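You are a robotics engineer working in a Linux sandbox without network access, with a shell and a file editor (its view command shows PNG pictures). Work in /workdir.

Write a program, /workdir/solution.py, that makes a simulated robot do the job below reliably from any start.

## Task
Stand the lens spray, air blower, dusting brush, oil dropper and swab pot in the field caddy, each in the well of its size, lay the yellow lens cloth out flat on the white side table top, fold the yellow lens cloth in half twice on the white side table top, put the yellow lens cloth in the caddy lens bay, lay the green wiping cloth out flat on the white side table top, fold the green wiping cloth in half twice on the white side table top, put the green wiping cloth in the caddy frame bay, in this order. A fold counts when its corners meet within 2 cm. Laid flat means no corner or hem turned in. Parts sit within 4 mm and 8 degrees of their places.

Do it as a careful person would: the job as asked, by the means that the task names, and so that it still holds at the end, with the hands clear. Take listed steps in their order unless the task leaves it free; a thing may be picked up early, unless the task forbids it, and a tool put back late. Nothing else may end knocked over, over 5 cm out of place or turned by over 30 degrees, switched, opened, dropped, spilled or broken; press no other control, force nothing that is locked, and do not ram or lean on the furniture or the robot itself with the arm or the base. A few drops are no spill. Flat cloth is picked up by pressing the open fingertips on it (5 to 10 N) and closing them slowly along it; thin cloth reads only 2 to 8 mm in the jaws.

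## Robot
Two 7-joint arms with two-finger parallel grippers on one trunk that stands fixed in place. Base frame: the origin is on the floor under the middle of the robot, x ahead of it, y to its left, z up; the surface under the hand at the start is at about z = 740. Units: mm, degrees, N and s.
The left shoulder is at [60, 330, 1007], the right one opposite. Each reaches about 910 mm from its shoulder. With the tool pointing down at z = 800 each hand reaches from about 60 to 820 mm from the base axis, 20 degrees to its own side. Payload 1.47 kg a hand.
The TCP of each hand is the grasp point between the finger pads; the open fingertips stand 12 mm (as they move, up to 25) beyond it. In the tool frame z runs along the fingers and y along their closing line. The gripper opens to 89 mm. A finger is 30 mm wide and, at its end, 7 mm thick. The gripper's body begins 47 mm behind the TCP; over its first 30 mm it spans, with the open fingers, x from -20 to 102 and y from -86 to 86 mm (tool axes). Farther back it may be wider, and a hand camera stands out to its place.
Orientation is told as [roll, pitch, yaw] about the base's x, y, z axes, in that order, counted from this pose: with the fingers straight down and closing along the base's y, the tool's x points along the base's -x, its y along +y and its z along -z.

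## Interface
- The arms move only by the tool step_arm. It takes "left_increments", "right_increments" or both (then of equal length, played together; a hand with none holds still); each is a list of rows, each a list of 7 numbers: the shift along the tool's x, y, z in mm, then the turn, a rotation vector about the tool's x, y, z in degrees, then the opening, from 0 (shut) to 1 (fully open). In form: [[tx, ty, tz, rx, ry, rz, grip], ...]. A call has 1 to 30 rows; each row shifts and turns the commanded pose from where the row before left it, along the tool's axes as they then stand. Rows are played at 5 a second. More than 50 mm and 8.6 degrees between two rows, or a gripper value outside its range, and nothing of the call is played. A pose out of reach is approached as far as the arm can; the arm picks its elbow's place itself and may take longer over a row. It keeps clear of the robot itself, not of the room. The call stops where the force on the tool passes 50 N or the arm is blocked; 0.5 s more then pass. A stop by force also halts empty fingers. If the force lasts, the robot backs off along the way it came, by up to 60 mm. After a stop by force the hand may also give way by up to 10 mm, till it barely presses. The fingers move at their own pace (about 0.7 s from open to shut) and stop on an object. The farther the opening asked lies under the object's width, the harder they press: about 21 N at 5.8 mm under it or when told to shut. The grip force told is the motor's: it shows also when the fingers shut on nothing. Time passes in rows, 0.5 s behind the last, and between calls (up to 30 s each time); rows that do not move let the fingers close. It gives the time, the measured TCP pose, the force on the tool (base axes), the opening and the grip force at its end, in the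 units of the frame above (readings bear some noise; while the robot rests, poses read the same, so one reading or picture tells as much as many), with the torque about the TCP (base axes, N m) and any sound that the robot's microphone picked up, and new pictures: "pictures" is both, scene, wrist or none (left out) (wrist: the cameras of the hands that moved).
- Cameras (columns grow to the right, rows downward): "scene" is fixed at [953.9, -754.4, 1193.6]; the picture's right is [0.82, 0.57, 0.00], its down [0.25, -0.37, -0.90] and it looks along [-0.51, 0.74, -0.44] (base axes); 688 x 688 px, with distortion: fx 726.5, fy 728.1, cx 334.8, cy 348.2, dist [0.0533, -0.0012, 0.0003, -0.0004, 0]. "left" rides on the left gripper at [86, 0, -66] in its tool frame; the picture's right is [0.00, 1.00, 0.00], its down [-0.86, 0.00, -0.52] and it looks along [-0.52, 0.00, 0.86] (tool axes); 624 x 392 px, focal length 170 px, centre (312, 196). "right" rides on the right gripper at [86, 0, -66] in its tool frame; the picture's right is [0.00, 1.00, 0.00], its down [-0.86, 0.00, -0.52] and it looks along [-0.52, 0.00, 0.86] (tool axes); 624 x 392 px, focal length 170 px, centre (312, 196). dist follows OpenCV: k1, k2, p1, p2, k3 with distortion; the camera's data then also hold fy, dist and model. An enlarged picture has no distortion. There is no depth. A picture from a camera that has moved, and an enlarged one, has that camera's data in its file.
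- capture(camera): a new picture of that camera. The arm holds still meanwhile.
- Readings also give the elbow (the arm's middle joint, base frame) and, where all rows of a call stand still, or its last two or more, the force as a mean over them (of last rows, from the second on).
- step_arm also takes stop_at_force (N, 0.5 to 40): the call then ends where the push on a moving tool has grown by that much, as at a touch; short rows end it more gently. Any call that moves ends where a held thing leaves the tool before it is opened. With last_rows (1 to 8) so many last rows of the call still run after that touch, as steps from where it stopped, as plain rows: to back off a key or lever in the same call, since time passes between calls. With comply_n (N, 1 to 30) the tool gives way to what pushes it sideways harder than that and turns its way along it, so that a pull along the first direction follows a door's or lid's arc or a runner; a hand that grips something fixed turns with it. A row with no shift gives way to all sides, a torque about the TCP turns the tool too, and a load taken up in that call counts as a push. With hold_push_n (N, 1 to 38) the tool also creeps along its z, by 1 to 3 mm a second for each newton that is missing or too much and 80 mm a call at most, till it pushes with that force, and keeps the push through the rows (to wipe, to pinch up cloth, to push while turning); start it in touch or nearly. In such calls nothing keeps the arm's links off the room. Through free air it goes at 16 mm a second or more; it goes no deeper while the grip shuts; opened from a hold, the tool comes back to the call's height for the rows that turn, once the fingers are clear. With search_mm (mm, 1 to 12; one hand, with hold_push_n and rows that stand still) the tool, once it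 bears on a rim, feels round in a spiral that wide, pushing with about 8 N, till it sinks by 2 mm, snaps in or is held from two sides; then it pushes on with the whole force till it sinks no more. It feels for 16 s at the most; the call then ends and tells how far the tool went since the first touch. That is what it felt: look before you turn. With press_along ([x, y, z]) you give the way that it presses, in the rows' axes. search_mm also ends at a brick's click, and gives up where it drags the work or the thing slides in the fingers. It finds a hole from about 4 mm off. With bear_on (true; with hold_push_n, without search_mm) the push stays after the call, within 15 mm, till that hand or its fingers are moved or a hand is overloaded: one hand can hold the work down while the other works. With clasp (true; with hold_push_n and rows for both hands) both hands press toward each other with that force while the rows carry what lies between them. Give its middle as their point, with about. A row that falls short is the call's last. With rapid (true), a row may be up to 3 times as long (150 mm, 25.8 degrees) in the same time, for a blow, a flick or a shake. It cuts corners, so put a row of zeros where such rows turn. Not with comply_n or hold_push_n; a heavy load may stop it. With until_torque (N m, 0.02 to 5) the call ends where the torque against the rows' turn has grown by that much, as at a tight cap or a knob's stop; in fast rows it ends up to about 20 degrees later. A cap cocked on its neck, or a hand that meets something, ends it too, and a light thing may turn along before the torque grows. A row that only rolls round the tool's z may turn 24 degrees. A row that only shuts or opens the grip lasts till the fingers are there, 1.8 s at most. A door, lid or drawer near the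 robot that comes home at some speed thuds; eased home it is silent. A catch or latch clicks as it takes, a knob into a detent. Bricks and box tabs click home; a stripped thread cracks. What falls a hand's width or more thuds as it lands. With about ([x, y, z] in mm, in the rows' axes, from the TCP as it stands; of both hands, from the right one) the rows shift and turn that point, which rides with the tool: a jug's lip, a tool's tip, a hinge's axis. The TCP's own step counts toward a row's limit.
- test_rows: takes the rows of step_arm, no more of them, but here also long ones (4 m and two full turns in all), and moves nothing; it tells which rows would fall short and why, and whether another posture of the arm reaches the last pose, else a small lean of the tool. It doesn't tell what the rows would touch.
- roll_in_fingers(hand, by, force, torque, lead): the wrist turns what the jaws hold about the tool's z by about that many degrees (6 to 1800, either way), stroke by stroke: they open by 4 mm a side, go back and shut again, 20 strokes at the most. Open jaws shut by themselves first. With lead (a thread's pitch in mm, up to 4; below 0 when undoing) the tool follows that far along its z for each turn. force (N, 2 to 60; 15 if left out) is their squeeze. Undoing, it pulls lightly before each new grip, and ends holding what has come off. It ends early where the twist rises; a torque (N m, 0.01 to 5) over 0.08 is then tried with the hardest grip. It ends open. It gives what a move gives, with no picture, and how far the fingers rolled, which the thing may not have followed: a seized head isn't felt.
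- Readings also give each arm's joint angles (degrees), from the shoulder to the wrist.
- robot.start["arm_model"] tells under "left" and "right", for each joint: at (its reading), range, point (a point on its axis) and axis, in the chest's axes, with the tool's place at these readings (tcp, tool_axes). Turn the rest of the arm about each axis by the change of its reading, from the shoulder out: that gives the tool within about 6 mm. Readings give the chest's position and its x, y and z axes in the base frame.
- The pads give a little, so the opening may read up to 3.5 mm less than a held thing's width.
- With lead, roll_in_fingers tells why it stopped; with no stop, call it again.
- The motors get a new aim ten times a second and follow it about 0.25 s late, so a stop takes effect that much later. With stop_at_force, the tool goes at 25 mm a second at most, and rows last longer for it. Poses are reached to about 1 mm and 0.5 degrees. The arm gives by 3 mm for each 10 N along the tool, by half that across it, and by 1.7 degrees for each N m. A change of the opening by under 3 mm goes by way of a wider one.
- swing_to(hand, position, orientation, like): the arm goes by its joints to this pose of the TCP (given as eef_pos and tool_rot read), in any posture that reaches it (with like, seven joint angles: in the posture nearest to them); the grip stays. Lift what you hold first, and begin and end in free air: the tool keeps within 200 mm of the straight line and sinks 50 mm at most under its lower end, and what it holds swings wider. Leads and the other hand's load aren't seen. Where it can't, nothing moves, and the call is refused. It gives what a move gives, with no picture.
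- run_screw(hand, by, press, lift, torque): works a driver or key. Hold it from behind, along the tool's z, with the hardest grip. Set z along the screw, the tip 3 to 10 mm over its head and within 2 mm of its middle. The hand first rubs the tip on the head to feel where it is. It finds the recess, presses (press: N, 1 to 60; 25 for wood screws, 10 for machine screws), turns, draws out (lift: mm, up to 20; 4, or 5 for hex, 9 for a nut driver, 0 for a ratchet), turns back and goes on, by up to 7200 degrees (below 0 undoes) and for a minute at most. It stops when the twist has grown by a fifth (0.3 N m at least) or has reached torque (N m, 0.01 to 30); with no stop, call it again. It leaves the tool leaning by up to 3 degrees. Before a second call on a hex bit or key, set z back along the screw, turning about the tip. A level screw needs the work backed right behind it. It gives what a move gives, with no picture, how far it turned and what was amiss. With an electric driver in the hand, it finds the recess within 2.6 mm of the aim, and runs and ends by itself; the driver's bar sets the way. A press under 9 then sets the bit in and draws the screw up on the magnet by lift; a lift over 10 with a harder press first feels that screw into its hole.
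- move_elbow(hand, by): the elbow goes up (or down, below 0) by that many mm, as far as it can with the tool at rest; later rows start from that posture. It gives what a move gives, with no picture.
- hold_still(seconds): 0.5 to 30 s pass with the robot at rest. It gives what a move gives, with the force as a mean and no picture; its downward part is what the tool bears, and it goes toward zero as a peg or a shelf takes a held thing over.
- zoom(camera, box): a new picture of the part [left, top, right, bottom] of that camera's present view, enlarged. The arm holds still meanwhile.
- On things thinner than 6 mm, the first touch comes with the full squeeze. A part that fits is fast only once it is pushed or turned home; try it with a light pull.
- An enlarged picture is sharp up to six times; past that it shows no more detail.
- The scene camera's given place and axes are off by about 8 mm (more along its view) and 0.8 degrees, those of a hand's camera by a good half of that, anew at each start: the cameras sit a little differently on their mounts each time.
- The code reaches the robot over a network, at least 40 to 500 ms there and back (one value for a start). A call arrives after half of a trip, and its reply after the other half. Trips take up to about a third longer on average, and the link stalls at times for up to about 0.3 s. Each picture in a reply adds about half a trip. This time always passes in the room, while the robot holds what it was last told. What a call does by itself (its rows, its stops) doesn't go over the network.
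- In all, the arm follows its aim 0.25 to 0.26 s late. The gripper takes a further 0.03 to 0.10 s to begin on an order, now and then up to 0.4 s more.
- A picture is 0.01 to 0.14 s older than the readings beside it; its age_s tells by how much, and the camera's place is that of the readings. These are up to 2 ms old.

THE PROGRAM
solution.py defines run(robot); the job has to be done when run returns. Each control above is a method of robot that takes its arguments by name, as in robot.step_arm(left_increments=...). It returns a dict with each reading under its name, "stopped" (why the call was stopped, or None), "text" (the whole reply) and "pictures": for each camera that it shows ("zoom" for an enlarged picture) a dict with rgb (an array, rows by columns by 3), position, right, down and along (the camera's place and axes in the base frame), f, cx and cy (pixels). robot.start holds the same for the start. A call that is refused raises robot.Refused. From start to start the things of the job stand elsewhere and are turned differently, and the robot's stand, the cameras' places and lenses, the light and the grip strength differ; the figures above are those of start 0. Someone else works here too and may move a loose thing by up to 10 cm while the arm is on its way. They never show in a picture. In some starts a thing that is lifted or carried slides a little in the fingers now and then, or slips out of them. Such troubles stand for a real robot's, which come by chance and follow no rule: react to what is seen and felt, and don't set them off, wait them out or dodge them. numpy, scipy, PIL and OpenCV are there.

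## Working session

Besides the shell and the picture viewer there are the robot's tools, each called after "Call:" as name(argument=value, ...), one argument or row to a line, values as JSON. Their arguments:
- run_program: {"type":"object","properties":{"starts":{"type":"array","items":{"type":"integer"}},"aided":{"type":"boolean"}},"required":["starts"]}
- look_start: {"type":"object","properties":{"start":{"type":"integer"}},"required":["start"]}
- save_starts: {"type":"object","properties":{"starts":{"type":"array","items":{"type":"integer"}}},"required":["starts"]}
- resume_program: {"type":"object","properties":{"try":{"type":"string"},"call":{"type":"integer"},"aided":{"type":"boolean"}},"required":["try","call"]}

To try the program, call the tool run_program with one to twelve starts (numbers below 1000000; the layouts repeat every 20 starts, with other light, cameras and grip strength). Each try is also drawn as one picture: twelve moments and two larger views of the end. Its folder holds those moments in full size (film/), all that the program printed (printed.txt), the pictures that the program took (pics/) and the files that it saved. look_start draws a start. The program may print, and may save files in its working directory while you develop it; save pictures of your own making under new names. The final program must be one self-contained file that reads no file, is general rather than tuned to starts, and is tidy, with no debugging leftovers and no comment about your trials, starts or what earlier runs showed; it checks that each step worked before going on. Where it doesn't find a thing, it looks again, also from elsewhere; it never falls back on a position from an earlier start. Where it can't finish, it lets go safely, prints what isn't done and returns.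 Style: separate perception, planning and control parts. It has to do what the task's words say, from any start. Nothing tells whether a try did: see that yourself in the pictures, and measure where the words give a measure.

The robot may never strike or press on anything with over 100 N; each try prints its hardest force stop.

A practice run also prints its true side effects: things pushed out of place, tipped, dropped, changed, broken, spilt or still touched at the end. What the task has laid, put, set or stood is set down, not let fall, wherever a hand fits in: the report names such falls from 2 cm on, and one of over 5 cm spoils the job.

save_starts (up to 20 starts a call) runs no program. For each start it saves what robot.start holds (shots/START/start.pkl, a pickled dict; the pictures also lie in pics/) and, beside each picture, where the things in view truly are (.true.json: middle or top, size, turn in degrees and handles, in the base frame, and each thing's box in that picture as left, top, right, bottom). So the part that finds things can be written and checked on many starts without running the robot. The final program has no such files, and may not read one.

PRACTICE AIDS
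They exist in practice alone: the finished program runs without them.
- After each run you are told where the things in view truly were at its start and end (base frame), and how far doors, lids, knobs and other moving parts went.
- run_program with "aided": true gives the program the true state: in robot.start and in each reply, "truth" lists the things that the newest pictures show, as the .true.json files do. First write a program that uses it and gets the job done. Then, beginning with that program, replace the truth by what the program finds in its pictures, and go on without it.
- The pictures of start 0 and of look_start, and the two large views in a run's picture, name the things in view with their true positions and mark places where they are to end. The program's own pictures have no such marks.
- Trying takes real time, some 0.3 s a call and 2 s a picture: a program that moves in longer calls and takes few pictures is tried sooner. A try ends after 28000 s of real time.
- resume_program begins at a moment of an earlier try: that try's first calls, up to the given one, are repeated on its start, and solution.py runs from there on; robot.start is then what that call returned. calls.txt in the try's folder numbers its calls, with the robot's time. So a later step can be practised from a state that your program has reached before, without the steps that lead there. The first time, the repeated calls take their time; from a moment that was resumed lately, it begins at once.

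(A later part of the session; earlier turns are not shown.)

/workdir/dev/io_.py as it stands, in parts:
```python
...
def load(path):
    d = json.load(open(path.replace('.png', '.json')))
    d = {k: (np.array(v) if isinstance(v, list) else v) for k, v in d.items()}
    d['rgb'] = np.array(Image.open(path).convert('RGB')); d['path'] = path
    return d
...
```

```bash
cd /workdir; cat src/g_tools.py; cat solution.py; cat dev/harness.py dev/lib.py dev/off.py dev/io_.py dev/show.py
```

```text
# ======================================================================================
# Control: looking round, and standing the tools in their wells
# ======================================================================================

PARK = {"left": pose_at((380, 320), 1080, 10, 15), "right": pose_at((360, -300), 1000, 0, 15)}


class Lookout:
    """Keeps the scene up to date."""

    def __init__(self, arms):
        self.arms, self.scene = arms, Scene()

    def visit(self, **poses):
        """Takes the empty hands up and over to these poses and gives the pictures from there."""
        arms = self.arms
        if "left" in poses and arms.position("left")[2] > 860:
            arms.tuck_elbow()
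        arms.follow({hand: [arms.lifted(hand, HOVER_Z), pose] for hand, pose in poses.items()},
                    rest=3, pictures="wrist")
        return arms.views()

    def first_look(self):
        """Calibrates the hand cameras and finds the table, the caddy and the tools."""
        arms, scene = self.arms, self.scene
        views = arms.views()
        side = {hand: np.sign(arms.pose[hand].heading) for hand in HANDS}
        inward = (max(arms.position("left")[0], 500), min(arms.position("left")[1], 280))
        arms.go("left", pose_at(inward, 1020, 150 * side["left"]))
        for left, right in ((((460, 270), 980, 90 * side["left"]), ((440, -110), 960, 95 * side["right"])),
                            (((440, 280), 1000, 0, 10), ((440, -110), 980, 0)),
                            (((500, 260), 960, -60), ((480, -150), 950, -80))):
            views += self.visit(left=pose_at(*left), right=pose_at(*right))
        arms.mounts.update(calibrate_mounts(views))
        scene.table = find_table(views) or Frame((560, 0), 0)
        views += self.look_over(0)
        arms.mounts.update(calibrate_mounts(views))
        scene.table = find_table(views)
        note('mounts', arms.mounts, 'table', scene.table.origin, scene.table.angle)
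        if scene.table is None:
            raise Trouble("the white side table was not found")
        self.find_caddy(views)
        self.find_tools(views)

    def look_over(self, round_number):
        """Pictures of the whole table, from other places in each round."""
        def over(x, y, z, heading, tilt):
            shift = 45.0 * toward(130.0 * round_number) * (round_number > 0)
            x, y = self.scene.table.to_base((x, y)) + shift
            return pose_at((np.clip(x, 400, 700), min(y, 280)), z, heading + 15 * (round_number % 3), tilt)

        return (self.visit(left=over(-160, 150, 980, 0, 30), right=over(-120, -260, 950, -10, 30))
                + self.visit(left=over(-30, 130, 970, 20, 20), right=over(70, -250, 950, 20, 30)))

    def find_caddy(self, views=None):
        for round_number in range(1, 4):
            views = views or self.look_over(round_number)
            caddy = find_caddy(views)
            if caddy is not None:
                views.sort(key=lambda view: length(view.place[:2] - caddy.to_base((150, 0))))
                self.scene.caddy, quality = fit_caddy(views[:3], caddy, 8.0)
                note('caddy', self.scene.caddy.origin, self.scene.caddy.angle, quality)
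                if quality > 0.25:
                    return
            views = None
        raise Trouble("the caddy was not found")

    def check_caddy(self, hand):
        """Measures the caddy from a hand that is over its wells. False if it isn't there."""
        corners = self.scene.caddy.to_base([(60, -95), (60, 95), (230, -95), (230, 95)])
        view = self.arms.look(hand, at_height(corners, TABLE_Z + CADDY_RIM))
        caddy, quality = fit_caddy([view], self.scene.caddy, 5.0)
        note('  caddy', caddy.to_base((150, 0)) - self.scene.caddy.to_base((150, 0)), caddy.angle, quality)
        if quality > 0.18:
            self.scene.caddy = caddy
        return quality > 0.18

    def find_tools(self, views=None, round_number=1):
        """Finds each tool anew that isn't in its well."""
        scene = self.scene
        views = views or self.look_over(round_number)
        for tool in TOOLS:
            if tool not in scene.seated:
                stance, like = find_standing(views, tool, scene.table)
                note(tool.name, stance and stance.foot[:2] - truth(tool), like)
                scene.loose[tool] = stance if like > 0.3 else self.search(tool, views)

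    def search(self, tool, views):
        """Looks closely at each place that shows a tool's colour. Gives its stance, or None."""
        arms, scene = self.arms, self.scene
        fits = [fit_fallen(views, tool, spot) for spot in colour_spots(views, tool, scene.table)]
        note('  search', [(stance.foot + tool_height(tool) / 2 * stance.axis, like) for stance, like in fits], truth(tool, 3))
        for stance, _ in sorted(fits, key=lambda fit: -fit[1])[:3]:
            spot = stance.foot + main_band(tool)[1] * stance.axis
            self.visit(left=PARK["left"])
            close = self.circle_round(spot)
            stance, like = fit_fallen(close, tool, spot)
            note('  close', stance.foot + tool_height(tool) / 2 * stance.axis, stance.axis * 100, like, truth(tool, 3), truth_tilt(tool))
            if like > 0.15:
                if stance.axis[2] > 0.98 and length(stance.foot - scene.seat(tool).foot) < 7:
                    scene.seated.add(tool)
                return standing(stance.foot, stance.foot[2]) if stance.axis[2] > 0.99 else stance
        return None

    def circle_round(self, spot):
        """Enlarged pictures of a spot from three sides."""
        ahead, views = bearing(spot - SHOULDER["right"]), []
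        for turn in (180, -70, 70):
            pose = viewing_pose(spot[:2] + 85 * toward(ahead + turn), 295, ahead)
            while reach_margin("right", pose) < 10 and length(pose.pos[:2]) > 500:
                pose = pose_at(pose.pos[:2] - 20 * toward(ahead), pose.pos[2], ahead, pose.tilt)
            self.arms.go("right", self.arms.lifted("right", HOVER_Z), pose, gap=FULL_GAP, rest=3)
            views.append(self.arms.look("right", spot + 90 * at_height(rectangle((2, 2), 2)[0], 0)))
        return views


class ToolWork:
    """Stands the tools in their wells, with the right hand."""

    hand = "right"

    def __init__(self, arms, lookout):
        self.arms, self.lookout, self.scene = arms, lookout, lookout.scene

    def stand_in_well(self, tool):
        scene = self.scene
        for attempt in range(10):
            if attempt:
                self.lookout.find_tools(round_number=attempt)
            stance = scene.loose.get(tool)
            if tool in scene.seated:
                return
            if stance is None:
                continue
            if not self.arms.reached("left", PARK["left"]):
                self.lookout.visit(left=PARK["left"])
            if stance.axis[2] < 0.99:
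                self.set_upright(tool)
            elif self.pick(tool) and self.insert(tool):
                return
        raise Trouble(f"the {tool.name} could not be stood in its well")

    def holds(self, tool):
        return abs(self.arms.opening(self.hand) - tool.width) < 0.25 * tool.width

    def take(self, tool, grasp):
        """Comes down round a tool and shuts the fingers. False, and open again, if it isn't held."""
        arms, hand, gap = self.arms, self.hand, self.arms.gap[self.hand]
        stopped = (arms.go(hand, raised(grasp, min(grasp.pos[2] + 65, HOVER_Z)), step=30)
                   or arms.go(hand, grasp, step=10, stop_at_force=6))
        if not stopped and arms.reached(hand, grasp):
            arms.set_gaps([hand], tool.width + 3)
            arms.set_gaps([hand], 0.0)
            note('  closed', arms.opening(hand), arms.reply[hand + '_gripper_force'], arms.force(hand), arms.position(hand) - grasp.pos)
            if self.holds(tool):
                return True
            arms.set_gaps([hand], gap)
        note('  not taken', stopped, arms.position(hand) - grasp.pos)
        return False

    def carry(self, tool, stance, end):
        """Takes the held tool from its stance to just above the end pose. False if it is lost."""
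        arms, hand = self.arms, self.hand
        load = in_hand(tool_skin(tool, stance), arms.pose[hand])
        self.scene.loose[tool] = None
        route = low_route(arms.pose[hand], end, load, self.scene.blocks())
        note('  route', [int(p.pos[2]) for p in route[::3]])
        if not arms.go(hand, *route, eased=True, rest=2) and self.holds(tool):
            return True
        self.give_up_load()
        return False

    def give_up_load(self):
        """Sets down on the free table whatever still hangs in the fingers."""
        arms, hand = self.arms, self.hand
        note('  lost', arms.opening(hand), arms.position(hand))
        if arms.opening(hand) > 1.5:
            spots = table_grid(self.scene.table, TABLE_Z)[20:-20:5, 20:-20:5].reshape(-1, 3)
            blocks = self.scene.blocks() + list(self.scene.heaps.values())
            free = np.min([level_gap(block, spots) for block in blocks], axis=0)
            spot = spots[(np.minimum(free, 110) - length(spots - arms.position(hand)) / 10).argmax()]
            high = arms.lifted(hand, HOVER_Z + 30)
            arms.go(hand, high, pose_at(spot, high.pos[2], high.heading, high.tilt), eased=True)
            arms.go(hand, raised(arms.pose[hand], TABLE_Z + 40), step=10, stop_at_force=3)
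            arms.set_gaps([hand], 60.0, 3)
        arms.go(hand, arms.lifted(hand, HOVER_Z))

    def pick(self, tool):
        """Takes hold of an upright tool. False if it or its neighbours aren't where they were."""
        arms, scene, hand, gap = self.arms, self.scene, self.hand, tool.width + 20
        stance = scene.loose[tool]
        grasp = plan_hold(hand, tool, stance.foot, gap, scene.blocks(without=tool))
        if grasp is None:
            raise Trouble(f"there is no room to take the {tool.name}")
        arms.go(hand, arms.lifted(hand, HOVER_Z), raised(grasp, HOVER_Z), gap=gap, rest=3)
        stance, quality = fit_tool([arms.look(hand, box_round(stance, tool, 20))], tool, stance, 12.0)
        note(tool.name, 'heading', grasp.heading, grasp.tilt, 'room', clearance(grasp, gap, scene.blocks(without=tool)), 'hover', stance.foot[:2] - truth(tool), quality)
        scene.loose[tool] = stance
        return quality > 0.27 and self.take(tool, holding_pose(tool, stance.foot, grasp.heading, grasp.tilt))

    def insert(self, tool):
        """Carries the held tool to its well, lowers it in and lets go. False if it doesn't end there."""
        arms, scene, hand, gap = self.arms, self.scene, self.hand, tool.width + 8
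        stance, held = scene.loose[tool], arms.pose[hand]
        pose = plan_hold(hand, tool, scene.seat(tool).foot, gap, scene.blocks(without=tool), [held.tilt])
        if pose is None:
            arms.set_gaps([hand], tool.width + 20)
            raise Trouble(f"there is no room to put the {tool.name} in its well")
        behind = (stance.foot - arms.position(hand))[:2] @ toward(held.heading) - tool.hold[1]
        if not self.carry(tool, stance, pose):
            return False
        if not self.lookout.check_caddy(hand):
            self.give_up_load()
            self.lookout.find_caddy()
            return False
        foot = scene.seat(tool).foot - at_height(behind * toward(pose.heading), 0.0)
        pose = holding_pose(tool, foot, pose.heading, pose.tilt)
        if not self.feel_into_well(tool, pose):
            self.give_up_load()
            return False
        arms.set_gaps([hand], gap, 2)
        arms.go(hand, arms.lifted(hand, HOVER_Z), eased=True, rest=2)
        self.lookout.check_caddy(hand)
        seat = scene.seat(tool)
        _, quality = fit_tool([arms.look(hand, box_round(seat, tool, 15))], tool, seat, 2.0)
        note('  seated', quality, truth(tool, 3), truth_tilt(tool))
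        if quality > 0.25:
            scene.seated.add(tool)
        return tool in scene.seated

    def feel_into_well(self, tool, pose):
        """Lowers the held tool till it stands on the well's floor, trying round about if it meets the rim."""
        arms, hand = self.arms, self.hand
        shifts = [np.zeros(2)] + [radius * toward(turn) for radius, count in ((1.4, 6), (2.8, 10), (4.4, 14))
                                  for turn in np.arange(count) * 360 / count * (count / 2 + 1) % 360 + radius * 20]
        for shift in shifts:
            aim = pose_at(pose.pos[:2] + shift, pose.pos[2] - 3, pose.heading, pose.tilt)
            over = raised(aim, max(arms.position(hand)[2] + 3, pose.pos[2] + CADDY_RIM))
            arms.go(hand, over, raised(over, over.pos[2] - 2), aim, step=5, stop_at_force=4)
            high = arms.position(hand)[2] - pose.pos[2]
            note('  high', high, shift, arms.position(hand)[:2] - aim.pos[:2], arms.opening(hand))
            if not self.holds(tool):
                return False
            if high < 17:
                return True
        return False

    def set_upright(self, tool):
        """Takes a fallen tool and leaves it on the free table: upright, or else easier to take."""
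        arms, scene, hand = self.arms, self.scene, self.hand
        stance = scene.loose[tool]
        for gap in (tool.width + 18, tool.width + 8):
            grasp = plan_fallen_hold(hand, tool, stance, gap, scene.blocks(without=tool))
            end = grasp and plan_setting_down(hand, grasp, tool, stance, tool.width + 16, scene)
            note('  fallen', gap, grasp, grasp and clearance(grasp, gap, scene.blocks(without=tool)), end)
            if end:
                break
        else:
            return
        arms.go(hand, arms.lifted(hand, HOVER_Z), raised(grasp, HOVER_Z), gap=gap)
        if self.take(tool, grasp) and self.carry(tool, stance, end):
            arms.go(hand, raised(end, end.pos[2] - 10), step=5, stop_at_force=3)
            note('  set down', arms.position(hand) - end.pos, truth(tool, 3), truth_tilt(tool), np.round(arms.reply['right_joint angles']))
            arms.set_gaps([hand], tool.width + 16, 3)
            back = arms.pose[hand]
            arms.go(hand, back._replace(pos=back.pos - 45 * tool_axes(back.heading, back.tilt)[:, 2]), step=20)
import sys; sys.path.insert(0,'/workdir/dev')
from harness import *
def body(robot):
    arms=Arms(robot); lookout=Lookout(arms); lookout.first_look(); work=ToolWork(arms,lookout)
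    # dev: drop tools on purpose at random moments, to practise the recovery
    rng=np.random.default_rng(int(abs(robot.start['left_eef_pos'][0]*10))); plan={t:rng.uniform(.1,1.) for t in TOOLS if rng.random()<.45}
    carry=work.carry
    def dropping(tool,stance,end):
        if tool in plan:
            f=plan.pop(tool); load=in_hand(tool_skin(tool,stance),arms.pose['right']); work.scene.loose[tool]=None
            route=low_route(arms.pose['right'],end,load,work.scene.blocks()); k=max(2,int(f*len(route)))
            note('DROP',tool.name,f)
            arms.go('right',*route[:k],eased=True); p=arms.pose['right']; q=route[min(k+1,len(route)-1)]
            arms.play({'right':[(q,0),(raised(q,q.pos[2]+5),tool.width+25),(raised(route[min(k+3,len(route)-1)],q.pos[2]+30),tool.width+25)]})
            arms.go('right',arms.lifted('right',HOVER_Z)); return False
        return carry(tool,stance,end)
    work.carry=dropping
    for tool in TOOLS: work.stand_in_well(tool)
def run(robot): wrapped(robot,body)
import lib, pickle, traceback, os
from lib import *
class Spy:
    def __init__(s,robot):
        s.r=robot; s.start=robot.start; s.Refused=robot.Refused; s.T={}; s.log=[]; s.n=0; s.t=0; s.t0=time.time(); s.note(robot.start,'start',{})
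    def note(s,rep,name,k):
        for t in rep.get('truth',[]): s.T[t['name']]=t
        s.t=rep.get('t',s.t)
        pics={c:{a:b for a,b in p.items() if a!='rgb'} for c,p in rep.get('pictures',{}).items()}
        s.log.append(dict(n=s.n,name=name,args={a:b for a,b in k.items() if 'incre' not in a},rep={a:b for a,b in rep.items() if a not in('pictures','arm_model')},pics=pics))
        if rep.get('stopped') and 'as was asked' not in rep['stopped']: print(f'  [{s.n}] STOP:',rep['stopped'][:160])
        for l in rep['text'].split('\n'):
            if name!='start' and not l.startswith(('left_','right_','chest','t:')) and 'joints allow' not in l and 'stopped in' not in l and 'times; it has' not in l and 'mean' not in l and 'so far' not in l and l.strip(): print(f'  [{s.n}] >',l[:200])
        return rep
    def __getattr__(s,n):
        def f(**k):
            rep=getattr(s.r,n)(**k); s.n+=1
            return s.note(rep,n,k)
        return f
SPY=None
def fmt(a):
    if isinstance(a,(float,np.floating)): return '%.2f'%a
    if isinstance(a,np.ndarray): return str(np.round(a,1).tolist()).replace(' ','')
    if isinstance(a,dict): return ' '.join(f'{k}:{fmt(v)}' for k,v in a.items())
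    if isinstance(a,(tuple,list)): return '('+' '.join(fmt(v) for v in a)+')'
    return str(a)
def note(*a): print(f'[{SPY.n} t{SPY.t:.0f} r{time.time()-SPY.t0:.0f}]',*map(fmt,a))
def truth(thing,n=2): return np.array(SPY.T.get(thing.name,{}).get('centre',[np.nan]*3)[:n])
def truth_tilt(thing): return SPY.T.get(thing.name,{}).get('tilt')
def corners(cloth): return np.array(SPY.T.get(cloth.name,{}).get('own_corners',[[np.nan]*3]*4))
def true_state(cloth):
    t=SPY.T.get(cloth.name)
    return '' if t is None else f"open {t['lies_open']} top {t['top_z']} "+str([[int(v) for v in c] for c in t['own_corners']]).replace(' ','')
lib.note,lib.truth,lib.truth_tilt,lib.corners,lib.true_state=note,truth,truth_tilt,corners,true_state
def wrapped(robot,body,quiet=True):
    global SPY
    SPY=Spy(robot); made=[]
    if 'arm_model' not in robot.start: robot.start['arm_model']=pickle.load(open('/workdir/shots/0/start.pkl','rb'))['arm_model']
    pass; init=Arms.__init__
    def hook(s,r): init(s,r); made.append(s)
    Arms.__init__=hook
    try: body(SPY)
    except Exception: traceback.print_exc(file=__import__('sys').stdout)
    pickle.dump(dict(log=SPY.log,mounts=made[0].mounts if made else None),open('log.pkl','wb'))
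    note('END')
    if quiet: print(' '*2100)
import glob, time
for _f in sorted(glob.glob('/workdir/src/*.py')):
    exec(compile(open(_f).read(), _f, 'exec'))
np.set_printoptions(suppress=True,precision=2,linewidth=160)
from lib import *
from io_ import load,pics
import pickle,json
def fake(pic,mounts,gap=89,hand='right'):
    A=np.stack([pic[k] for k in ('right','down','along')],1); u,_,v=np.linalg.svd(A@CAMERA_AXES.T); R=u@v
    tcp=pic['position']-R@CAMERA_PLACE; e=Rotation.from_matrix(R@TOOL_AT_ZERO).as_euler('xyz',degrees=True)
    rep={}
    for h in HANDS: rep.update({h+'_eef_pos':tcp,h+'_tool_rot':e,h+'_finger_gap':gap})
    return View(pic,hand,rep,mounts)
def truth0(s):
    T={}
    for f in glob.glob(f'/workdir/shots/{s%20}/pics/*.true.json'):
        for t in json.load(open(f))['things']: T[t['name']]=t
    return T
def overlay(v,pts,path=None,sc=2,col=(0,255,0),im=None):
    if im is None: im=cv2.resize(v.rgb,None,fx=sc,fy=sc,interpolation=cv2.INTER_CUBIC)
    for p in v.project(pts): cv2.circle(im,tuple(int(x) for x in np.clip(np.round((p+.5)*sc-.5),-9999,9999)),1,col,-1)
    if path: cv2.imwrite(path,im[...,::-1])
    return im
import json, glob, numpy as np
from PIL import Image
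def load(path):
    d = json.load(open(path.replace('.png', '.json')))
    d = {k: (np.array(v) if isinstance(v, list) else v) for k, v in d.items()}
    d['rgb'] = np.array(Image.open(path).convert('RGB')); d['path'] = path
    return d
def pics(run, kind=''):
    return [load(p) for p in sorted(glob.glob(f'/workdir/runs/{run}/pics/*{kind}.png'))]
import sys,glob; sys.path.insert(0,'/workdir/dev')
from sheet import sheet
import os
run=sys.argv[1]; cols=int(sys.argv[2]) if len(sys.argv)>2 else 4; sc=float(sys.argv[3]) if len(sys.argv)>3 else .6
run=glob.glob(f'/workdir/runs/{run}*')[0]
f=sorted(glob.glob(f'{run}/pics/*.png'))
if len(sys.argv)>4: f=eval('f['+sys.argv[4]+']')
sheet(f,'/workdir/viz/s0.png',cols,sc,labels=[os.path.basename(x)[:-4] for x in f]); print(len(f))
```

```bash
cd /workdir; cat dev/cl1.py dev/cl2.py; for s in 3 12 13 14 15 17 18 19; do echo "== $s"; grep -v '^ *$' runs/020_start$s/printed.txt | cut -c1-170 | grep -E 'STOP|leant|Error|File|spray \[|blower \[|brush \[|dropper \[|pot \[|None' | tail -14; done
```

```text
from lib import *
Y,G=CLOTHS
class Spy:
    """keeps the newest truth"""
    def __init__(s,robot): s.r=robot; s.start=robot.start; s.Refused=robot.Refused; s.T={}; s.note(robot.start); s.t0=time.time()
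    def note(s,rep):
        for t in rep.get('truth',[]): s.T[t['name']]=t
        if 't' in rep: s.t=rep['t']
        if rep.get('stopped'): print('   stop:',rep['stopped'][:120])
        for l in rep['text'].split('\n'):
            if not l.startswith(('left_','right_','chest','t:')) and 'joints allow' not in l and 'stopped in' not in l and 'times; it has' not in l and 'mean' not in l: print('   >',l[:200])
        return rep
    def __getattr__(s,n):
        return lambda **k: s.note(getattr(s.r,n)(**k))
def st(b,c,tag=''):
    t=b.robot.T[c.name]; print(tag,'t',b.robot.t,'real %d'%(time.time()-b.robot.t0),'open',t['lies_open'],'top',t['top_z'],[[int(v) for v in c] for c in t['own_corners']]); return t
def oc(b,c): return np.array(b.robot.T[c.name]['own_corners'])
def show(b,tag='',hands=HANDS):
    L=b.reply; print(tag,*[f"| {h[0]} {L[h+'_eef_pos']} F {L[h+'_force']} gap {L[h+'_finger_gap']} gf {L[h+'_gripper_force']}" for h in hands])
def zoom_at(b,p,half=200):
    c=b.scene; q=np.array(p)-c['position']; z=q@c['along']; u=c['cx']+c['f']*(q@c['right'])/z; v=c['cy']+c['f']*(q@c['down'])/z; w=half*c['f']/z
    w=min(w,343); u=np.clip(u,w,688-w); v=np.clip(v,w,688-w)
    return b.robot.zoom(camera='scene',box=[int(u-w),int(v-w),int(u+w),int(v+w)])
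def mk(robot):
    r=Spy(robot); b=Arms(r); b.scene=robot.start.get('pictures',{}).get('scene') or r.capture(camera='scene')['pictures']['scene']; return b
def near(h,xy,head,period=180):
    a=bearing(np.asarray(xy)[:2]-SHOULDER[h][:2]); return a+(head-a+period/2)%period-period/2
def overhead(b,h,xy,half=200,z=1030):
    head=bearing(np.asarray(xy)-SHOULDER[h][:2])*0
    p=pose_at(np.asarray(xy)-73*toward(head),z,head,10)
    b.go(h,raised(b.pose[h],max(b.pose[h].pos[2],860)),p,rest=1)
    return b.look(h,at_height(np.asarray(xy)+half*np.array([[1,1],[1,-1],[-1,1],[-1,-1]]),740))
def mask(v,c,xy,half=260):
    g=plane_grid(np.asarray(xy)-half,np.asarray(xy)+half,1.0,742); return v.sample(v.paint(c.colour),g)>.5,g
def inward(m,g,p,r=40):
    k=m&(length(g[...,:2]-p[:2])<r); return unit(g[k][:,:2].mean(0)-p[:2])
def pinch(b,grips,gap=24,push=7,n=5):
    hs=list(grips)
    b.follow({h:[raised(b.pose[h],max(b.pose[h].pos[2],840)),raised(p,840),raised(p,772)] for h,p in grips.items()},gap=gap)
    b.set_gaps(hs,gap,3,hold_push_n=push); show(b,'pressed',hs)
    b.play({h:[(b.pose[h],gap*max(0,1-(k+1)/n)) for k in range(n+2)] for h in hs},hold_push_n=push); show(b,'closed',hs)
def release(b,hs,gap=24):
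    b.set_gaps(hs,gap,3); b.follow({h:[raised(b.pose[h],b.pose[h].pos[2]+60)] for h in hs},step=25)
def outline(m,g):
    cs,_=cv2.findContours(m.astype(np.uint8),cv2.RETR_EXTERNAL,cv2.CHAIN_APPROX_NONE); c=max(cs,key=cv2.contourArea)
    poly=cv2.approxPolyDP(c,5,True)[:,0,::-1]+g[0,0,:2]; return poly
def pinch(b,grips,gap=34,push=7,n=7):
    hs=list(grips)
    b.follow({h:[raised(b.pose[h],max(b.pose[h].pos[2],840)),raised(p,840),raised(p,772)] for h,p in grips.items()},gap=gap)
    b.set_gaps(hs,gap,3,hold_push_n=push); show(b,'pressed',hs)
    b.play({h:[(b.pose[h],g) for g in [*np.linspace(gap,8,n)[1:],0,0,0]] for h in hs},hold_push_n=push); show(b,'closed',hs)
def lay_pair(b,pl,pr,ul,ur,body,mid_y,gap=34,inset=30,L=300,table_x=560):
    """pl,pr: corner for left/right hand; u: inward dirs; body: a point in the cloth"""
    P={'left':pl+inset*ul,'right':pr+inset*ur}; U={'left':ul,'right':ur}
    d=P['left']-P['right']; turn=wrap(90-bearing(d)); w=length(d); mid=(P['left']+P['right'])/2
    side=np.sign((turned(turn)@(body-mid))[0])
    H={h:near(h,P[h],bearing(U[h])+90+turn/2)-turn/2 for h in HANDS}
    print('pair',P,'turn',turn,'side',side,'w',w,H)
    pinch(b,{h:pose_at(P[h],0,H[h]) for h in HANDS},gap=gap)
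    xe=table_x-(250 if side>0 else 250-L+50); x0=xe+side*(L+10)
    def at(c,z,t): return {h:pose_at(np.array(c)+turned(t)@(P[h]-mid),z,H[h]+t) for h in HANDS}
    keys=[at(mid+(body-mid)*.5,900,turn*.2),at(mid+(np.array([x0,mid_y])-mid)*.7,760+L,turn*.6),at([x0,mid_y],770+L,turn)]
    b.follow({h:[k[h] for k in keys] for h in HANDS},eased=True); st(b,Y,'hang'); show(b,'hang'); zoom_at(b,[x0,mid_y,920],220)
    keys=[at([x0-side*10,mid_y],740+L,turn),at([xe,mid_y],772,turn)]
    b.follow({h:[k[h] for k in keys] for h in HANDS},eased=True); st(b,Y,'down'); zoom_at(b,[450,mid_y,780],220)
    release(b,HANDS,gap)
    b.go('right',raised(b.pose['right'],900),pose_at([400,-250],950,20,10))
    v=overhead(b,'left',[450,mid_y]); st(b,Y,'laid'); return v
from cl1 import *
import os
def variant(n):
    """a different number for each of several runs begun together"""
    for k in range(n):
        try: os.close(os.open(f'/tmp/variant_{k}',os.O_CREAT|os.O_EXCL)); return k
        except FileExistsError: pass
    return 0
class Shape:
    def __init__(s,v,c,xy,half=280,z=742):
        g=plane_grid(np.asarray(xy)-half,np.asarray(xy)+half,1.0,z); m=(v.sample(v.paint(c.colour),g)>.5).astype(np.uint8)
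        cs,_=cv2.findContours(m,cv2.RETR_EXTERNAL,cv2.CHAIN_APPROX_NONE); c=max(cs,key=cv2.contourArea)
        m=np.zeros_like(m); cv2.drawContours(m,[c],0,1,-1)
        s.o=g[0,0,:2]; s.m=m>0; s.pts=g[s.m][:,:2]; s.mid=s.pts.mean(0); s.area=m.sum(); s.d=cv2.distanceTransform(m,cv2.DIST_L2,5)
        s.rim=c[:,0,::-1]+s.o
        s.poly=cv2.approxPolyDP(c,4,True)[:,0,::-1]+s.o
        s.hull=cv2.approxPolyDP(cv2.convexHull(c),6,True)[:,0,::-1]+s.o
        r=cv2.minAreaRect(s.rim.astype(np.float32)); s.box=cv2.boxPoints(r).astype(float); s.size=np.array(r[1])
    def depth(s,p):
        p=np.asarray(p)-s.o; return ndimage.map_coordinates(s.d,np.moveaxis(p.reshape(-1,2),-1,0),order=1).reshape(p.shape[:-1])
    def spot(s,tip,ang,gap,margin=9):
        c=s.pts[length(s.pts-tip)<90]; u=toward(ang)*(gap/2+3.5)
        ok=(s.depth(c+u)>=margin)&(s.depth(c-u)>=margin); c=c[ok]; return c[np.argmin(length(c-tip))]
    def __repr__(s): return f'area {s.area} box {s.size.round()} hull {s.hull.astype(int).tolist()}'
def pinch2(b,grips,gap=26,push=7,n=5,drift=None):
    hs=list(grips)
    b.follow({h:[raised(b.pose[h],max(b.pose[h].pos[2],830)),raised(p,830),raised(p,p.pos[2] or 772)] for h,p in grips.items()},gap=gap)
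    b.set_gaps(hs,gap,3,hold_push_n=push)
    gs=[*np.linspace(gap,8,n)[1:],0,0,0,0]
    b.play({h:[(b.pose[h]._replace(pos=b.pose[h].pos+(at_height(drift[h],0)*(gap-max(g,2))/2 if drift else 0)),g) for g in gs] for h in hs},hold_push_n=push); show(b,'closed',hs)
def release2(b,hs,gap=26,drift=None,up=50):
    b.play({h:[(b.pose[h]._replace(pos=b.pose[h].pos-(at_height(drift[h],0)*g/2 if drift else 0)),g) for g in [gap/3,gap*2/3,gap,gap]] for h in hs})
    b.follow({h:[raised(b.pose[h],b.pose[h].pos[2]+up)] for h in hs},step=25)
def see(b,c,xy,tag=''):
    b.follow({'right':[raised(b.pose['right'],880),pose_at([400,-230],930,10,10)],'left':[raised(b.pose['left'],880),pose_at(np.array(xy)-[73,0],1030,0,10)]},rest=1)
    v=b.look('left',at_height(np.asarray(xy)+170*np.array([[1,1],[1,-1],[-1,1],[-1,-1]]),740)); st(b,c,tag); s=Shape(v,c,xy); print('  ',s); return s
def lay2(b,c,s,A,B,mid_y,x_near,x_far,L,gap=26,margin=9,zoom=True):
    """A for left, B for right"""
    ang=bearing(A-B); P={'left':s.spot(A,ang,gap,margin),'right':s.spot(B,ang,gap,margin)}
    turn=wrap(90-ang); mid=(P['left']+P['right'])/2; side=np.sign((turned(turn)@(s.mid-mid))[0])
    H=ang-90; drift={'left':-toward(ang),'right':toward(ang)}
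    print('pair',P,'turn',turn,'side',side)
    pinch2(b,{h:pose_at(P[h],0,wrap(H)) for h in HANDS},gap=gap,drift=drift)
    P={h:b.pose[h].pos[:2] for h in HANDS}
    xe=x_near if side>0 else x_far; x0=xe+side*(L-10)
    def at(c,z,t): return {h:pose_at(np.array(c)+turned(t)@(P[h]-mid),z,wrap(H)+t) for h in HANDS}
    keys=[at(mid+(s.mid-mid)*.5,880,turn*.2),at(mid+(np.array([x0,mid_y])-mid)*.7,760+L,turn*.7),at([x0,mid_y],775+L,turn)]
    b.follow({h:[k[h] for k in keys] for h in HANDS},eased=True); st(b,c,'hang'); show(b,'hang')
    if zoom: zoom_at(b,[x0,mid_y,880],200)
    keys=[at([x0-side*15,mid_y],745+L,turn),at([xe,mid_y],772,turn)]
    b.follow({h:[k[h] for k in keys] for h in HANDS},eased=True)
    if zoom: zoom_at(b,[450,mid_y,780],200)
    release2(b,HANDS,gap,{'left':np.array([0,-1.]),'right':np.array([0,1.])})

def reach(h,p):
    z=tool_axes(p.heading,p.tilt)[:,2]; v=p.pos-247*z-SHOULDER[h]; a=v@z
    return 640-np.hypot(a,length(v-a*z)-76)
def lay3(b,c,s,A,B,mid_y,x_near,x_far,gap=26,margin=9,zoom=True,width=None,L=240):
    """A for left, B for right; stretches"""
    ang=bearing(A-B); P={'left':s.spot(A,ang,gap,margin),'right':s.spot(B,ang,gap,margin)}
    H=wrap(ang-90); drift={'left':-toward(ang),'right':toward(ang)}
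    pinch2(b,{h:pose_at(P[h],0,H) for h in HANDS},gap=gap,drift=drift)
    P={h:b.pose[h].pos[:2] for h in HANDS}
    turn=wrap(90-bearing(P['left']-P['right'])); mid=(P['left']+P['right'])/2; side=np.sign((turned(turn)@(s.mid-mid))[0])
    print('pair',P,'turn',turn,'side',side,'w',length(P['left']-P['right']))
    xe=x_near if side>0 else x_far; x0=xe+side*(L+55); w=length(P['left']-P['right'])
    def at(c,z,t,w,tilt=0): return {h:pose_at(np.array(c)+turned(t)@unit(P[h]-mid)*w/2,z,H+t,tilt) for h in HANDS}
    T=25 if side>0 else 0
    keys=[at(mid+(s.mid-mid)*.5,880,turn*.2,w),at(mid+(np.array([x0,mid_y])-mid)*.7,780+L,turn*.7,w,T/2),at([x0,mid_y],800+L,turn,w,T)]
    b.follow({h:[k[h] for k in keys] for h in HANDS},eased=True,rest=2); st(b,c,'hang'); show(b,'hang')
    k=at([x0,mid_y],800+L,turn,330,T)
    b.follow({h:[k[h]] for h in HANDS},step=3,stop_at_force=2.0); show(b,'taut'); w=length(b.position('left')-b.position('right')); print('w',w)
    b.robot.hold_still(seconds=.5); st(b,c,'taut')
    if zoom: zoom_at(b,[x0,mid_y,900],200)
    w-=6
    keys=[at([x0-side*10,mid_y],755+L,turn,w,T),at([xe+side*50,mid_y],785,turn,w),at([xe,mid_y],770,turn,w)]
    b.follow({h:[k[h] for k in keys] for h in HANDS},eased=True); show(b,'down')
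    if zoom: zoom_at(b,[450,mid_y,780],200)
    release2(b,HANDS,gap,{'left':np.array([0,-1.]),'right':np.array([0,1.])})
def true_pairs(b,c,s):
    C=oc(b,c)[:,:2]; V=s.poly; hit={}
    for i,p in enumerate(C):
        d=length(V-p); j=d.argmin()
        if d[j]<16: hit[i]=V[j]
    return hit,[(hit[i],hit[(i+1)%4]) for i in range(4) if i in hit and (i+1)%4 in hit]
def assign(A,B):
    opts=[]
    for l,r in ((A,B),(B,A)):
        m=min(reach('left',pose_at(l,772,0)),reach('right',pose_at(r,772,0)),30); t=abs(wrap(90-bearing(l-r)))
        opts.append((m-t,l,r))
    return max(opts,key=lambda o:o[0])[1:]

def arc(h0,p0,p1,H,top,t0=0,t1=0,zend=772,n=12):
    out=[]
    for s in np.linspace(0,1,n+1)[1:]:
        f=(1-np.cos(np.pi*s))/2*.5+s*.5
        z=767+(zend-767)*s+top*np.sin(np.pi*s)
        out.append(pose_at(p0+(p1-p0)*f,z,H,t0+(t1-t0)*s))
    return out
def fold1(b,c,s,short=30,tilt=0,top=85,gap=26,margin=9,zend=774):
    C=s.box[np.argsort(s.box[:,0])]; nearc=C[:2][np.argsort(-C[:2,1])]; far=C[2:][np.argsort(-C[2:,1])]
    ang=bearing(far[0]-far[1]); H=wrap(ang-90); drift={'left':-toward(ang),'right':toward(ang)}
    P={h:s.spot(far[i],ang,gap,margin) for i,h in enumerate(HANDS)}
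    pinch2(b,{h:pose_at(P[h],0,H) for h in HANDS},gap=gap,drift=drift)
    span=length(far.mean(0)-nearc.mean(0)); u=toward(H)
    b.follow({h:arc(h,b.pose[h].pos[:2],b.pose[h].pos[:2]-u*(span-margin-short),H,top,0,tilt,zend) for h in HANDS},rest=1); show(b,'over'); st(b,c,'over')
    zoom_at(b,[*nearc[1]+[50,40],770],110)
    release2(b,HANDS,gap,drift); zoom_at(b,[*nearc[1]+[50,40],770],110)
    if tilt: b.follow({h:[pose_at(b.pose[h].pos,860,H,0)] for h in HANDS})
def fold2(b,c,s,short=30,tilt=0,top=85,gap=30,margin=12,across=False,zend=778,h='left',push=7):
    C=s.box[np.argsort(s.box[:,1])]; e0=C[2:].mean(0); e1=C[:2].mean(0); u=unit(e0-e1); H=bearing(u)
    ang=H if across else H+90
    P=e0-u*(margin+(gap/2+3.5 if across else 0)); Hh=near(h,P,ang-90) if across else H
    pinch2(b,{h:pose_at(P,0,Hh)},gap=gap,push=push)
    b.follow({h:arc(h,P,e1+u*short,Hh,top,0,tilt,zend)},rest=1); show(b,'over',[h]); st(b,c,'over')
    zoom_at(b,[*e1+[0,50],770],110)
    release2(b,[h],gap); zoom_at(b,[*e1+[0,50],770],110)
    if tilt: b.go(h,pose_at(b.pose[h].pos,860,Hh,0))

def spread(b,c):
    C=oc(b,c)[:,:2]; return [int(length(C[i]-C[j])) for i,j in itertools.combinations(range(4),2)]
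def drape1(b,c,s,gap=34,inset=14,xe=500,drag=50,zend=770):
    C=s.box[np.argsort(s.box[:,1])]; l=C[2:].mean(0); r=C[:2].mean(0); u=unit(l-r); H=bearing(u)
    P={'left':l-u*inset,'right':r+u*inset}; HH={'left':H,'right':H}
    pinch2(b,{h:pose_at(P[h],0,HH[h]) for h in HANDS},gap=gap)
    f=toward(H-90); d1=xe-(l+r)[0]/2; d0=d1-110-drag
    def at(d,z): return {h:pose_at(P[h]+f*d,z,HH[h]) for h in HANDS}
    keys=[at(0,850),at(d0*.5,900),at(d0,900)]
    b.follow({h:[k[h] for k in keys] for h in HANDS},eased=True,step=30,rest=2); st(b,c,'hang'); show(b); zoom_at(b,[*(l+r)/2+f*d0,820],170)
    keys=[at(d0+20,868),at(d1-40,785),at(d1,zend)]
    b.follow({h:[k[h] for k in keys] for h in HANDS},eased=True,step=30); zoom_at(b,[*(l+r)/2+f*(d1-50),770],170)
    release2(b,HANDS,20)
def drape2(b,c,s,gap=40,inset=16,tilt=45,push=8,way=-1,h='right',drag=50):
    C=s.box[np.argsort(s.box[:,0])]; e=C[2:].mean(0); u=unit(e-C[:2].mean(0)); H=bearing(u); P=e-u*inset
    if h=='right': b.go('left',pose_at([400,330],1000,0,10))
    pinch2(b,{h:pose_at(P,0,H)},gap=gap,push=push)
    f=toward(H+90)*way; Q=P-u*40
    b.go(h,pose_at(P-u*10,850,H,tilt*.3),pose_at(Q-f*60,950,H,tilt),pose_at(Q-f*(80+drag),950,H,tilt),eased=True,step=30,rest=2); st(b,c,'hang'); show(b,'',[h]); zoom_at(b,[*Q-f*(80+drag),850],130)
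    b.go(h,pose_at(Q-f*(60+drag),900,H,tilt),pose_at(Q+f*40,790,H,tilt),pose_at(Q+f*80,774,H,tilt),eased=True,step=30); zoom_at(b,[*Q+f*20,770],130)
    release2(b,[h],20); zoom_at(b,[*Q+f*20,770],130)

def drape2(b,c,s,gap=40,inset=16,tilt=45,push=8,h='right',end=(520,76),H2=90,way=0):
    C=s.box[np.argsort(s.box[:,0])]; e=C[2:].mean(0); u=unit(e-C[:2].mean(0)); H=bearing(u); P=e-u*inset
    if h=='right': b.go('left',pose_at([400,330],1000,0,10))
    pinch2(b,{h:pose_at(P,0,H)},gap=gap,push=push)
    f=toward(way); E=np.array(end,float)
    b.go(h,pose_at(P-u*10,850,H,tilt*.3),pose_at(P-u*40,940,H+(H2-H)*.3,tilt*.8),pose_at(E-f*225,935,H2,tilt),eased=True,step=40,rest=1); st(b,c,'hang'); show(b,'',[h])
    b.go(h,pose_at(E-f*200,918,H2,tilt),pose_at(E-f*150,897,H2,tilt),pose_at(E-f*30,785,H2,tilt),pose_at(E,774,H2,tilt),eased=True,step=35)
    release2(b,[h],20); zoom_at(b,[*E-f*60,770],130)
def apex(b,c,s):
    m=oc(b,c)[:,:2].mean(0); i=np.argmax(length(s.box-m)); a=s.hull[np.argmin(length(s.hull-s.box[i]))]; return a,unit(s.box[(i+2)%4]-s.box[i])

def carry(b,c,s,B,gap=46,inner=30,push=3,tilt=0,h='right',H2=-137,endf=62,pat=False):
    a,u=apex(b,c,s); H=H2+wrap(bearing(-u)+47); P=a+u*(inner-gap/2); print(a,u,H,P)
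    b.follow({h:[raised(b.pose[h],900),pose_at(P,850,H,tilt),pose_at(P,774,H,tilt)],'left':[pose_at([400,330],1000,0,10)]*3},gap=gap)
    b.set_gaps([h],gap,3,hold_push_n=push); show(b,'on',[h]); zoom_at(b,[*P,770],90)
    p=b.pose[h]; b.play({h:[(p._replace(pos=p.pos+at_height(u,0)*(gap-max(g,4))/2),g) for g in [*np.linspace(gap,8,6)[1:],0,0,0,0]]}); show(b,'closed',[h]); zoom_at(b,[*P,770],90)
    f=toward(-47); E=B+f*endf; P=b.pose[h].pos[:2]
    b.go(h,pose_at(P+u*40,850,H,tilt),pose_at(P+u*100,945,H,tilt),pose_at(E-f*225,945,H2,tilt),eased=True,rest=1); st(b,c,'hang a'); zoom_at(b,[*E-f*190,850],150); show(b,'',[h])
    b.go(h,pose_at(E-f*200,925,H2,tilt),pose_at(E-f*150,903,H2,tilt),pose_at(E-f*20,790,H2,tilt),pose_at(E,778,H2,tilt),eased=True,step=30); zoom_at(b,[*B,770],130)
    release2(b,[h],16); zoom_at(b,[*B,770],130); st(b,c,'bay'); print(spread(b,c))
    if pat:
        b.go(h,pose_at(E-f*5,830,H2),gap=0); b.go(h,pose_at(E+f*8,770,H2),stop_at_force=5); show(b,'pat',[h]); b.robot.hold_still(seconds=1); b.go(h,raised(b.pose[h],860)); zoom_at(b,[*B,770],130); st(b,c,'pat')
    b.go(h,pose_at(B-73*toward(H2),960,H2,10)); b.look(h,at_height([B-100,B+100],744))

def offs(b,c,f,tag):
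    C=oc(b,c); n=np.array([-f[1],f[0]]); m=C.mean(0)
    d=max(length(C[i]-C[j]) for i,j in itertools.combinations(range(4),2))
    print(tag,'3d %.0f'%d,'xy',max(spread(b,c)),'f',((C[:,:2]-m[:2])@f).round(),'n',((C[:,:2]-m[:2])@n).round(),'z',C[:,2]-740,'top',b.robot.T[c.name]['top_z'],'len %.0f'%((b.position('right')[:2]-m[:2])@f))
def grab_apex(b,c,s,gap=46,inner=30,H0=-90,h='right',z=770):
    a,u=apex(b,c,s); H=near(h,a,bearing(u)+90); H=H0+(H-H0+90)%180-90; P=a+u*(inner-gap/2)
    b.follow({h:[raised(b.pose[h],900),pose_at(P,850,H),pose_at(P,z,H)],'left':[pose_at([400,380],1000,0,10)]*3},gap=gap,rest=1)
    p=b.pose[h]; b.play({h:[(p._replace(pos=p.pos+at_height(u,0)*(gap-max(g,4))/2),g) for g in [*np.linspace(gap,8,6)[1:],0,0,0,0]]}); show(b,'closed',[h])
    P=b.pose[h].pos[:2]; b.go(h,pose_at(P+u*40,850,H),pose_at(P+u*100,945,H),eased=True)

def grab2(b,c,s,phi=45,gap=40,inner=20,along=16,h='right',z=769,pin=1.,T=None,t0=0,pic=True):
    a,u=apex(b,c,s); w=turned(-phi)@u; e=turned(90)@w; H=bearing(-e); P=a+w*(inner-gap/2)+e*along; T=phi if T is None else T
    b.follow({h:[raised(b.pose[h],900),pose_at(P,850,H,t0),pose_at(P,z,H,t0)],'left':[pose_at([400,380],1000,0,10)]*3},gap=gap,rest=1)
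    if pic: zoom_at(b,[*P,770],90)
    p=b.pose[h]; b.play({h:[(p._replace(pos=p.pos+pin*at_height(w,0)*(gap-max(g,4))/2),g) for g in [*np.linspace(gap,8,6)[1:],0,0,0,0]]}); show(b,'closed',[h])
    P=b.pose[h].pos[:2]; b.go(h,pose_at(P+u*40,850,H+(90-H)*.3,T*.6),pose_at(P+u*100,945,H+(90-H)*.7,T),eased=True); return T
def relay(b,c,T,name,h='right',step=40):
    f=np.array([1.,0]); E=np.array([530,70.]); path=[(200,920),(150,899),(20,786),(0,774)]
    b.go(h,pose_at(E-f*215,940,90,T),eased=True,rest=1); offs(b,c,f,'  hang'); zoom_at(b,[*E-f*215,850],130)
    b.go(h,*[pose_at(E-f*d,z,90,T) for d,z in path],eased=True,step=step); release2(b,[h],16); offs(b,c,f,name)
    zoom_at(b,[*E-f*60,770],120)
    b.follow({'right':[raised(b.pose['right'],860),pose_at([400,-200],900,60,10)],'left':[pose_at([367,76],1030,0,10)]*2},rest=1)
    return Shape(b.look('left',at_height([[300,-70],[580,220]],740)),c,[440,76])
== 3
[9 t25 r44] lens spray [0.7,0.2] 0.25
  File "/workdir/dev/harness.py", line 42, in wrapped
  File "solution.py", line 4, in body
  File "/workdir/src/g_tools.py", line 43, in first_look
  File "/workdir/src/g_tools.py", line 86, in find_tools
  File "/workdir/src/g_tools.py", line 91, in search
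  File "/workdir/src/c_things.py", line 266, in fit_fallen
    scores = sum(view.edge_support(points + shifts[:, None], tangents, 2.5) for view in views
  File "/workdir/src/c_things.py", line 266, in <genexpr>
    scores = sum(view.edge_support(points + shifts[:, None], tangents, 2.5) for view in views
  File "/workdir/src/b_view.py", line 85, in edge_support
  File "/workdir/src/b_view.py", line 48, in sample
== 12
[21 t58 r77] air blower [0.5,-1.1] 0.52
[21 t58 r77] dusting brush [0.2,0.6] 0.55
[21 t58 r77] oil dropper [0.5,0.6] 0.29
  File "/workdir/dev/harness.py", line 42, in wrapped
  File "solution.py", line 18, in body
  File "/workdir/src/g_tools.py", line 129, in stand_in_well
  File "/workdir/src/g_tools.py", line 86, in find_tools
  File "/workdir/src/g_tools.py", line 91, in search
  File "/workdir/src/c_things.py", line 266, in fit_fallen
    scores = sum(view.edge_support(points + shifts[:, None], tangents, 2.5) for view in views
  File "/workdir/src/c_things.py", line 266, in <genexpr>
    scores = sum(view.edge_support(points + shifts[:, None], tangents, 2.5) for view in views
  File "/workdir/src/b_view.py", line 85, in edge_support
  File "/workdir/src/b_view.py", line 48, in sample
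== 13
[7 t23 r38] lens spray [-0.4,0.4] 0.33
[7 t23 r44] air blower [-0.8,-0.2] 0.48
[7 t23 r48] dusting brush [-0.7,-0.0] 0.27
  File "/workdir/dev/harness.py", line 42, in wrapped
  File "solution.py", line 4, in body
  File "/workdir/src/g_tools.py", line 43, in first_look
  File "/workdir/src/g_tools.py", line 86, in find_tools
  File "/workdir/src/g_tools.py", line 91, in search
  File "/workdir/src/c_things.py", line 266, in fit_fallen
    scores = sum(view.edge_support(points + shifts[:, None], tangents, 2.5) for view in views
  File "/workdir/src/c_things.py", line 266, in <genexpr>
    scores = sum(view.edge_support(points + shifts[:, None], tangents, 2.5) for view in views
  File "/workdir/src/b_view.py", line 85, in edge_support
  File "/workdir/src/b_view.py", line 48, in sample
== 14
[8 t25 r52] air blower [0.3,0.4] 0.64
[8 t25 r69] dusting brush [-0.4,-0.2] 0.60
[8 t25 r71] oil dropper [0.1,0.5] 0.15
  File "/workdir/dev/harness.py", line 42, in wrapped
  File "solution.py", line 4, in body
  File "/workdir/src/g_tools.py", line 43, in first_look
  File "/workdir/src/g_tools.py", line 86, in find_tools
  File "/workdir/src/g_tools.py", line 91, in search
  File "/workdir/src/c_things.py", line 266, in fit_fallen
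    scores = sum(view.edge_support(points + shifts[:, None], tangents, 2.5) for view in views
  File "/workdir/src/c_things.py", line 266, in <genexpr>
    scores = sum(view.edge_support(points + shifts[:, None], tangents, 2.5) for view in views
  File "/workdir/src/b_view.py", line 85, in edge_support
  File "/workdir/src/b_view.py", line 48, in sample
== 15
[8 t24 r55] oil dropper [0.4,0.9] 0.33
[8 t24 r72] swab pot [-0.4,0.2] 0.50
[21 t59 r96] lens spray [-6.8,7.8] 0.08
  File "/workdir/dev/harness.py", line 42, in wrapped
  File "solution.py", line 18, in body
  File "/workdir/src/g_tools.py", line 129, in stand_in_well
  File "/workdir/src/g_tools.py", line 86, in find_tools
  File "/workdir/src/g_tools.py", line 91, in search
  File "/workdir/src/c_things.py", line 266, in fit_fallen
    scores = sum(view.edge_support(points + shifts[:, None], tangents, 2.5) for view in views
  File "/workdir/src/c_things.py", line 266, in <genexpr>
    scores = sum(view.edge_support(points + shifts[:, None], tangents, 2.5) for view in views
  File "/workdir/src/b_view.py", line 85, in edge_support
  File "/workdir/src/b_view.py", line 48, in sample
== 17
[7 t25 r69] oil dropper [0.0,0.8] 0.53
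[7 t25 r73] swab pot [0.7,-0.2] 0.52
[33 t89 r127] air blower [2.9,3.0] 0.18
  File "/workdir/dev/harness.py", line 42, in wrapped
  File "solution.py", line 18, in body
  File "/workdir/src/g_tools.py", line 129, in stand_in_well
  File "/workdir/src/g_tools.py", line 86, in find_tools
  File "/workdir/src/g_tools.py", line 91, in search
  File "/workdir/src/c_things.py", line 266, in fit_fallen
    scores = sum(view.edge_support(points + shifts[:, None], tangents, 2.5) for view in views
  File "/workdir/src/c_things.py", line 266, in <genexpr>
    scores = sum(view.edge_support(points + shifts[:, None], tangents, 2.5) for view in views
  File "/workdir/src/b_view.py", line 85, in edge_support
  File "/workdir/src/b_view.py", line 48, in sample
== 18
[9 t28 r73] oil dropper [0.0,0.0] 0.31
[9 t28 r77] swab pot [-0.3,0.0] 0.47
[22 t69 r106] lens spray [-4.1,2.5] 0.03
  File "/workdir/dev/harness.py", line 42, in wrapped
  File "solution.py", line 18, in body
  File "/workdir/src/g_tools.py", line 129, in stand_in_well
  File "/workdir/src/g_tools.py", line 86, in find_tools
  File "/workdir/src/g_tools.py", line 91, in search
  File "/workdir/src/c_things.py", line 266, in fit_fallen
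    scores = sum(view.edge_support(points + shifts[:, None], tangents, 2.5) for view in views
  File "/workdir/src/c_things.py", line 266, in <genexpr>
    scores = sum(view.edge_support(points + shifts[:, None], tangents, 2.5) for view in views
  File "/workdir/src/b_view.py", line 85, in edge_support
  File "/workdir/src/b_view.py", line 48, in sample
== 19
[9 t29 r52] oil dropper [0.8,-0.8] 0.52
[9 t29 r54] swab pot [0.4,-1.3] 0.50
[51 t122 r130] dusting brush [13.6,-58.0] 0.09
  File "/workdir/dev/harness.py", line 42, in wrapped
  File "solution.py", line 18, in body
  File "/workdir/src/g_tools.py", line 129, in stand_in_well
  File "/workdir/src/g_tools.py", line 86, in find_tools
  File "/workdir/src/g_tools.py", line 91, in search
  File "/workdir/src/c_things.py", line 266, in fit_fallen
    scores = sum(view.edge_support(points + shifts[:, None], tangents, 2.5) for view in views
  File "/workdir/src/c_things.py", line 266, in <genexpr>
    scores = sum(view.edge_support(points + shifts[:, None], tangents, 2.5) for view in views
  File "/workdir/src/b_view.py", line 85, in edge_support
  File "/workdir/src/b_view.py", line 48, in sample
```

```bash
cd /workdir; ls runs/020_start15/ runs/020_start15/pics | head -60; grep -v '^ *$' runs/020_start15/printed.txt | cut -c1-200 | tail -42 | head -24; python3 -c "
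import pickle
L=pickle.load(open('runs/020_start15/log.pkl','rb'))
for e in L['log']:
    if e['pics']: print(e['n'],e['name'],list(e['pics']))
"
```

```text
runs/020_start15/:
calls.txt
film
film.png
log.pkl
pics
printed.txt
solution.py

runs/020_start15/pics:
000_left.json
000_left.png
000_right.json
000_right.png
000_scene.json
000_scene.png
003_left.json
003_left.png
003_right.json
003_right.png
005_left.json
005_left.png
005_right.json
005_right.png
006_left.json
006_left.png
006_right.json
006_right.png
009_left.json
009_left.png
009_right.json
009_right.png
011_left.json
011_left.png
011_right.json
011_right.png
014_left.json
014_left.png
017_zoom.json
017_zoom.png
026_left.json
026_left.png
026_right.json
026_right.png
028_left.json
028_left.png
028_right.json
028_right.png
[8 t24 r40] caddy [488.3,-125.6] -0.26 0.70
[8 t24 r43] lens spray [-0.3,0.5] 0.32
[8 t24 r50] air blower [-1.1,0.1] 0.37
[8 t24 r53] dusting brush [0.1,1.1] 0.49
[8 t24 r55] oil dropper [0.4,0.9] 0.33
[8 t24 r72] swab pot [-0.4,0.2] 0.50
[12 t43 r84] lens spray heading 42.80 30.00 room 15.37 hover [-0.2,0.2] 0.45
[16 t50 r89]   closed 31.70 21.00 [-0.1,-0.5,1.6] [-0.9,0.3,0.9]
[16 t50 r89] DROP lens spray 0.11
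[21 t59 r96] lens spray [-6.8,7.8] 0.08
Traceback (most recent call last):
  File "/workdir/dev/harness.py", line 42, in wrapped
    try: body(SPY)
         ~~~~^^^^^
  File "solution.py", line 18, in body
    for tool in TOOLS: work.stand_in_well(tool)
                       ~~~~~~~~~~~~~~~~~~^^^^^^
  File "/workdir/src/g_tools.py", line 129, in stand_in_well
    self.lookout.find_tools(round_number=attempt)
    ~~~~~~~~~~~~~~~~~~~~~~~^^^^^^^^^^^^^^^^^^^^^^
  File "/workdir/src/g_tools.py", line 86, in find_tools
    scene.loose[tool] = stance if like > 0.3 else self.search(tool, views)
                                                  ~~~~~~~~~~~^^^^^^^^^^^^^
  File "/workdir/src/g_tools.py", line 91, in search
0 start ['scene', 'right', 'left']
3 step_arm ['right', 'left']
4 step_arm ['right', 'left']
5 step_arm ['right', 'left']
7 step_arm ['right', 'left']
8 step_arm ['right', 'left']
10 step_arm ['left']
12 zoom ['zoom']
20 step_arm ['right', 'left']
21 step_arm ['right', 'left']
```

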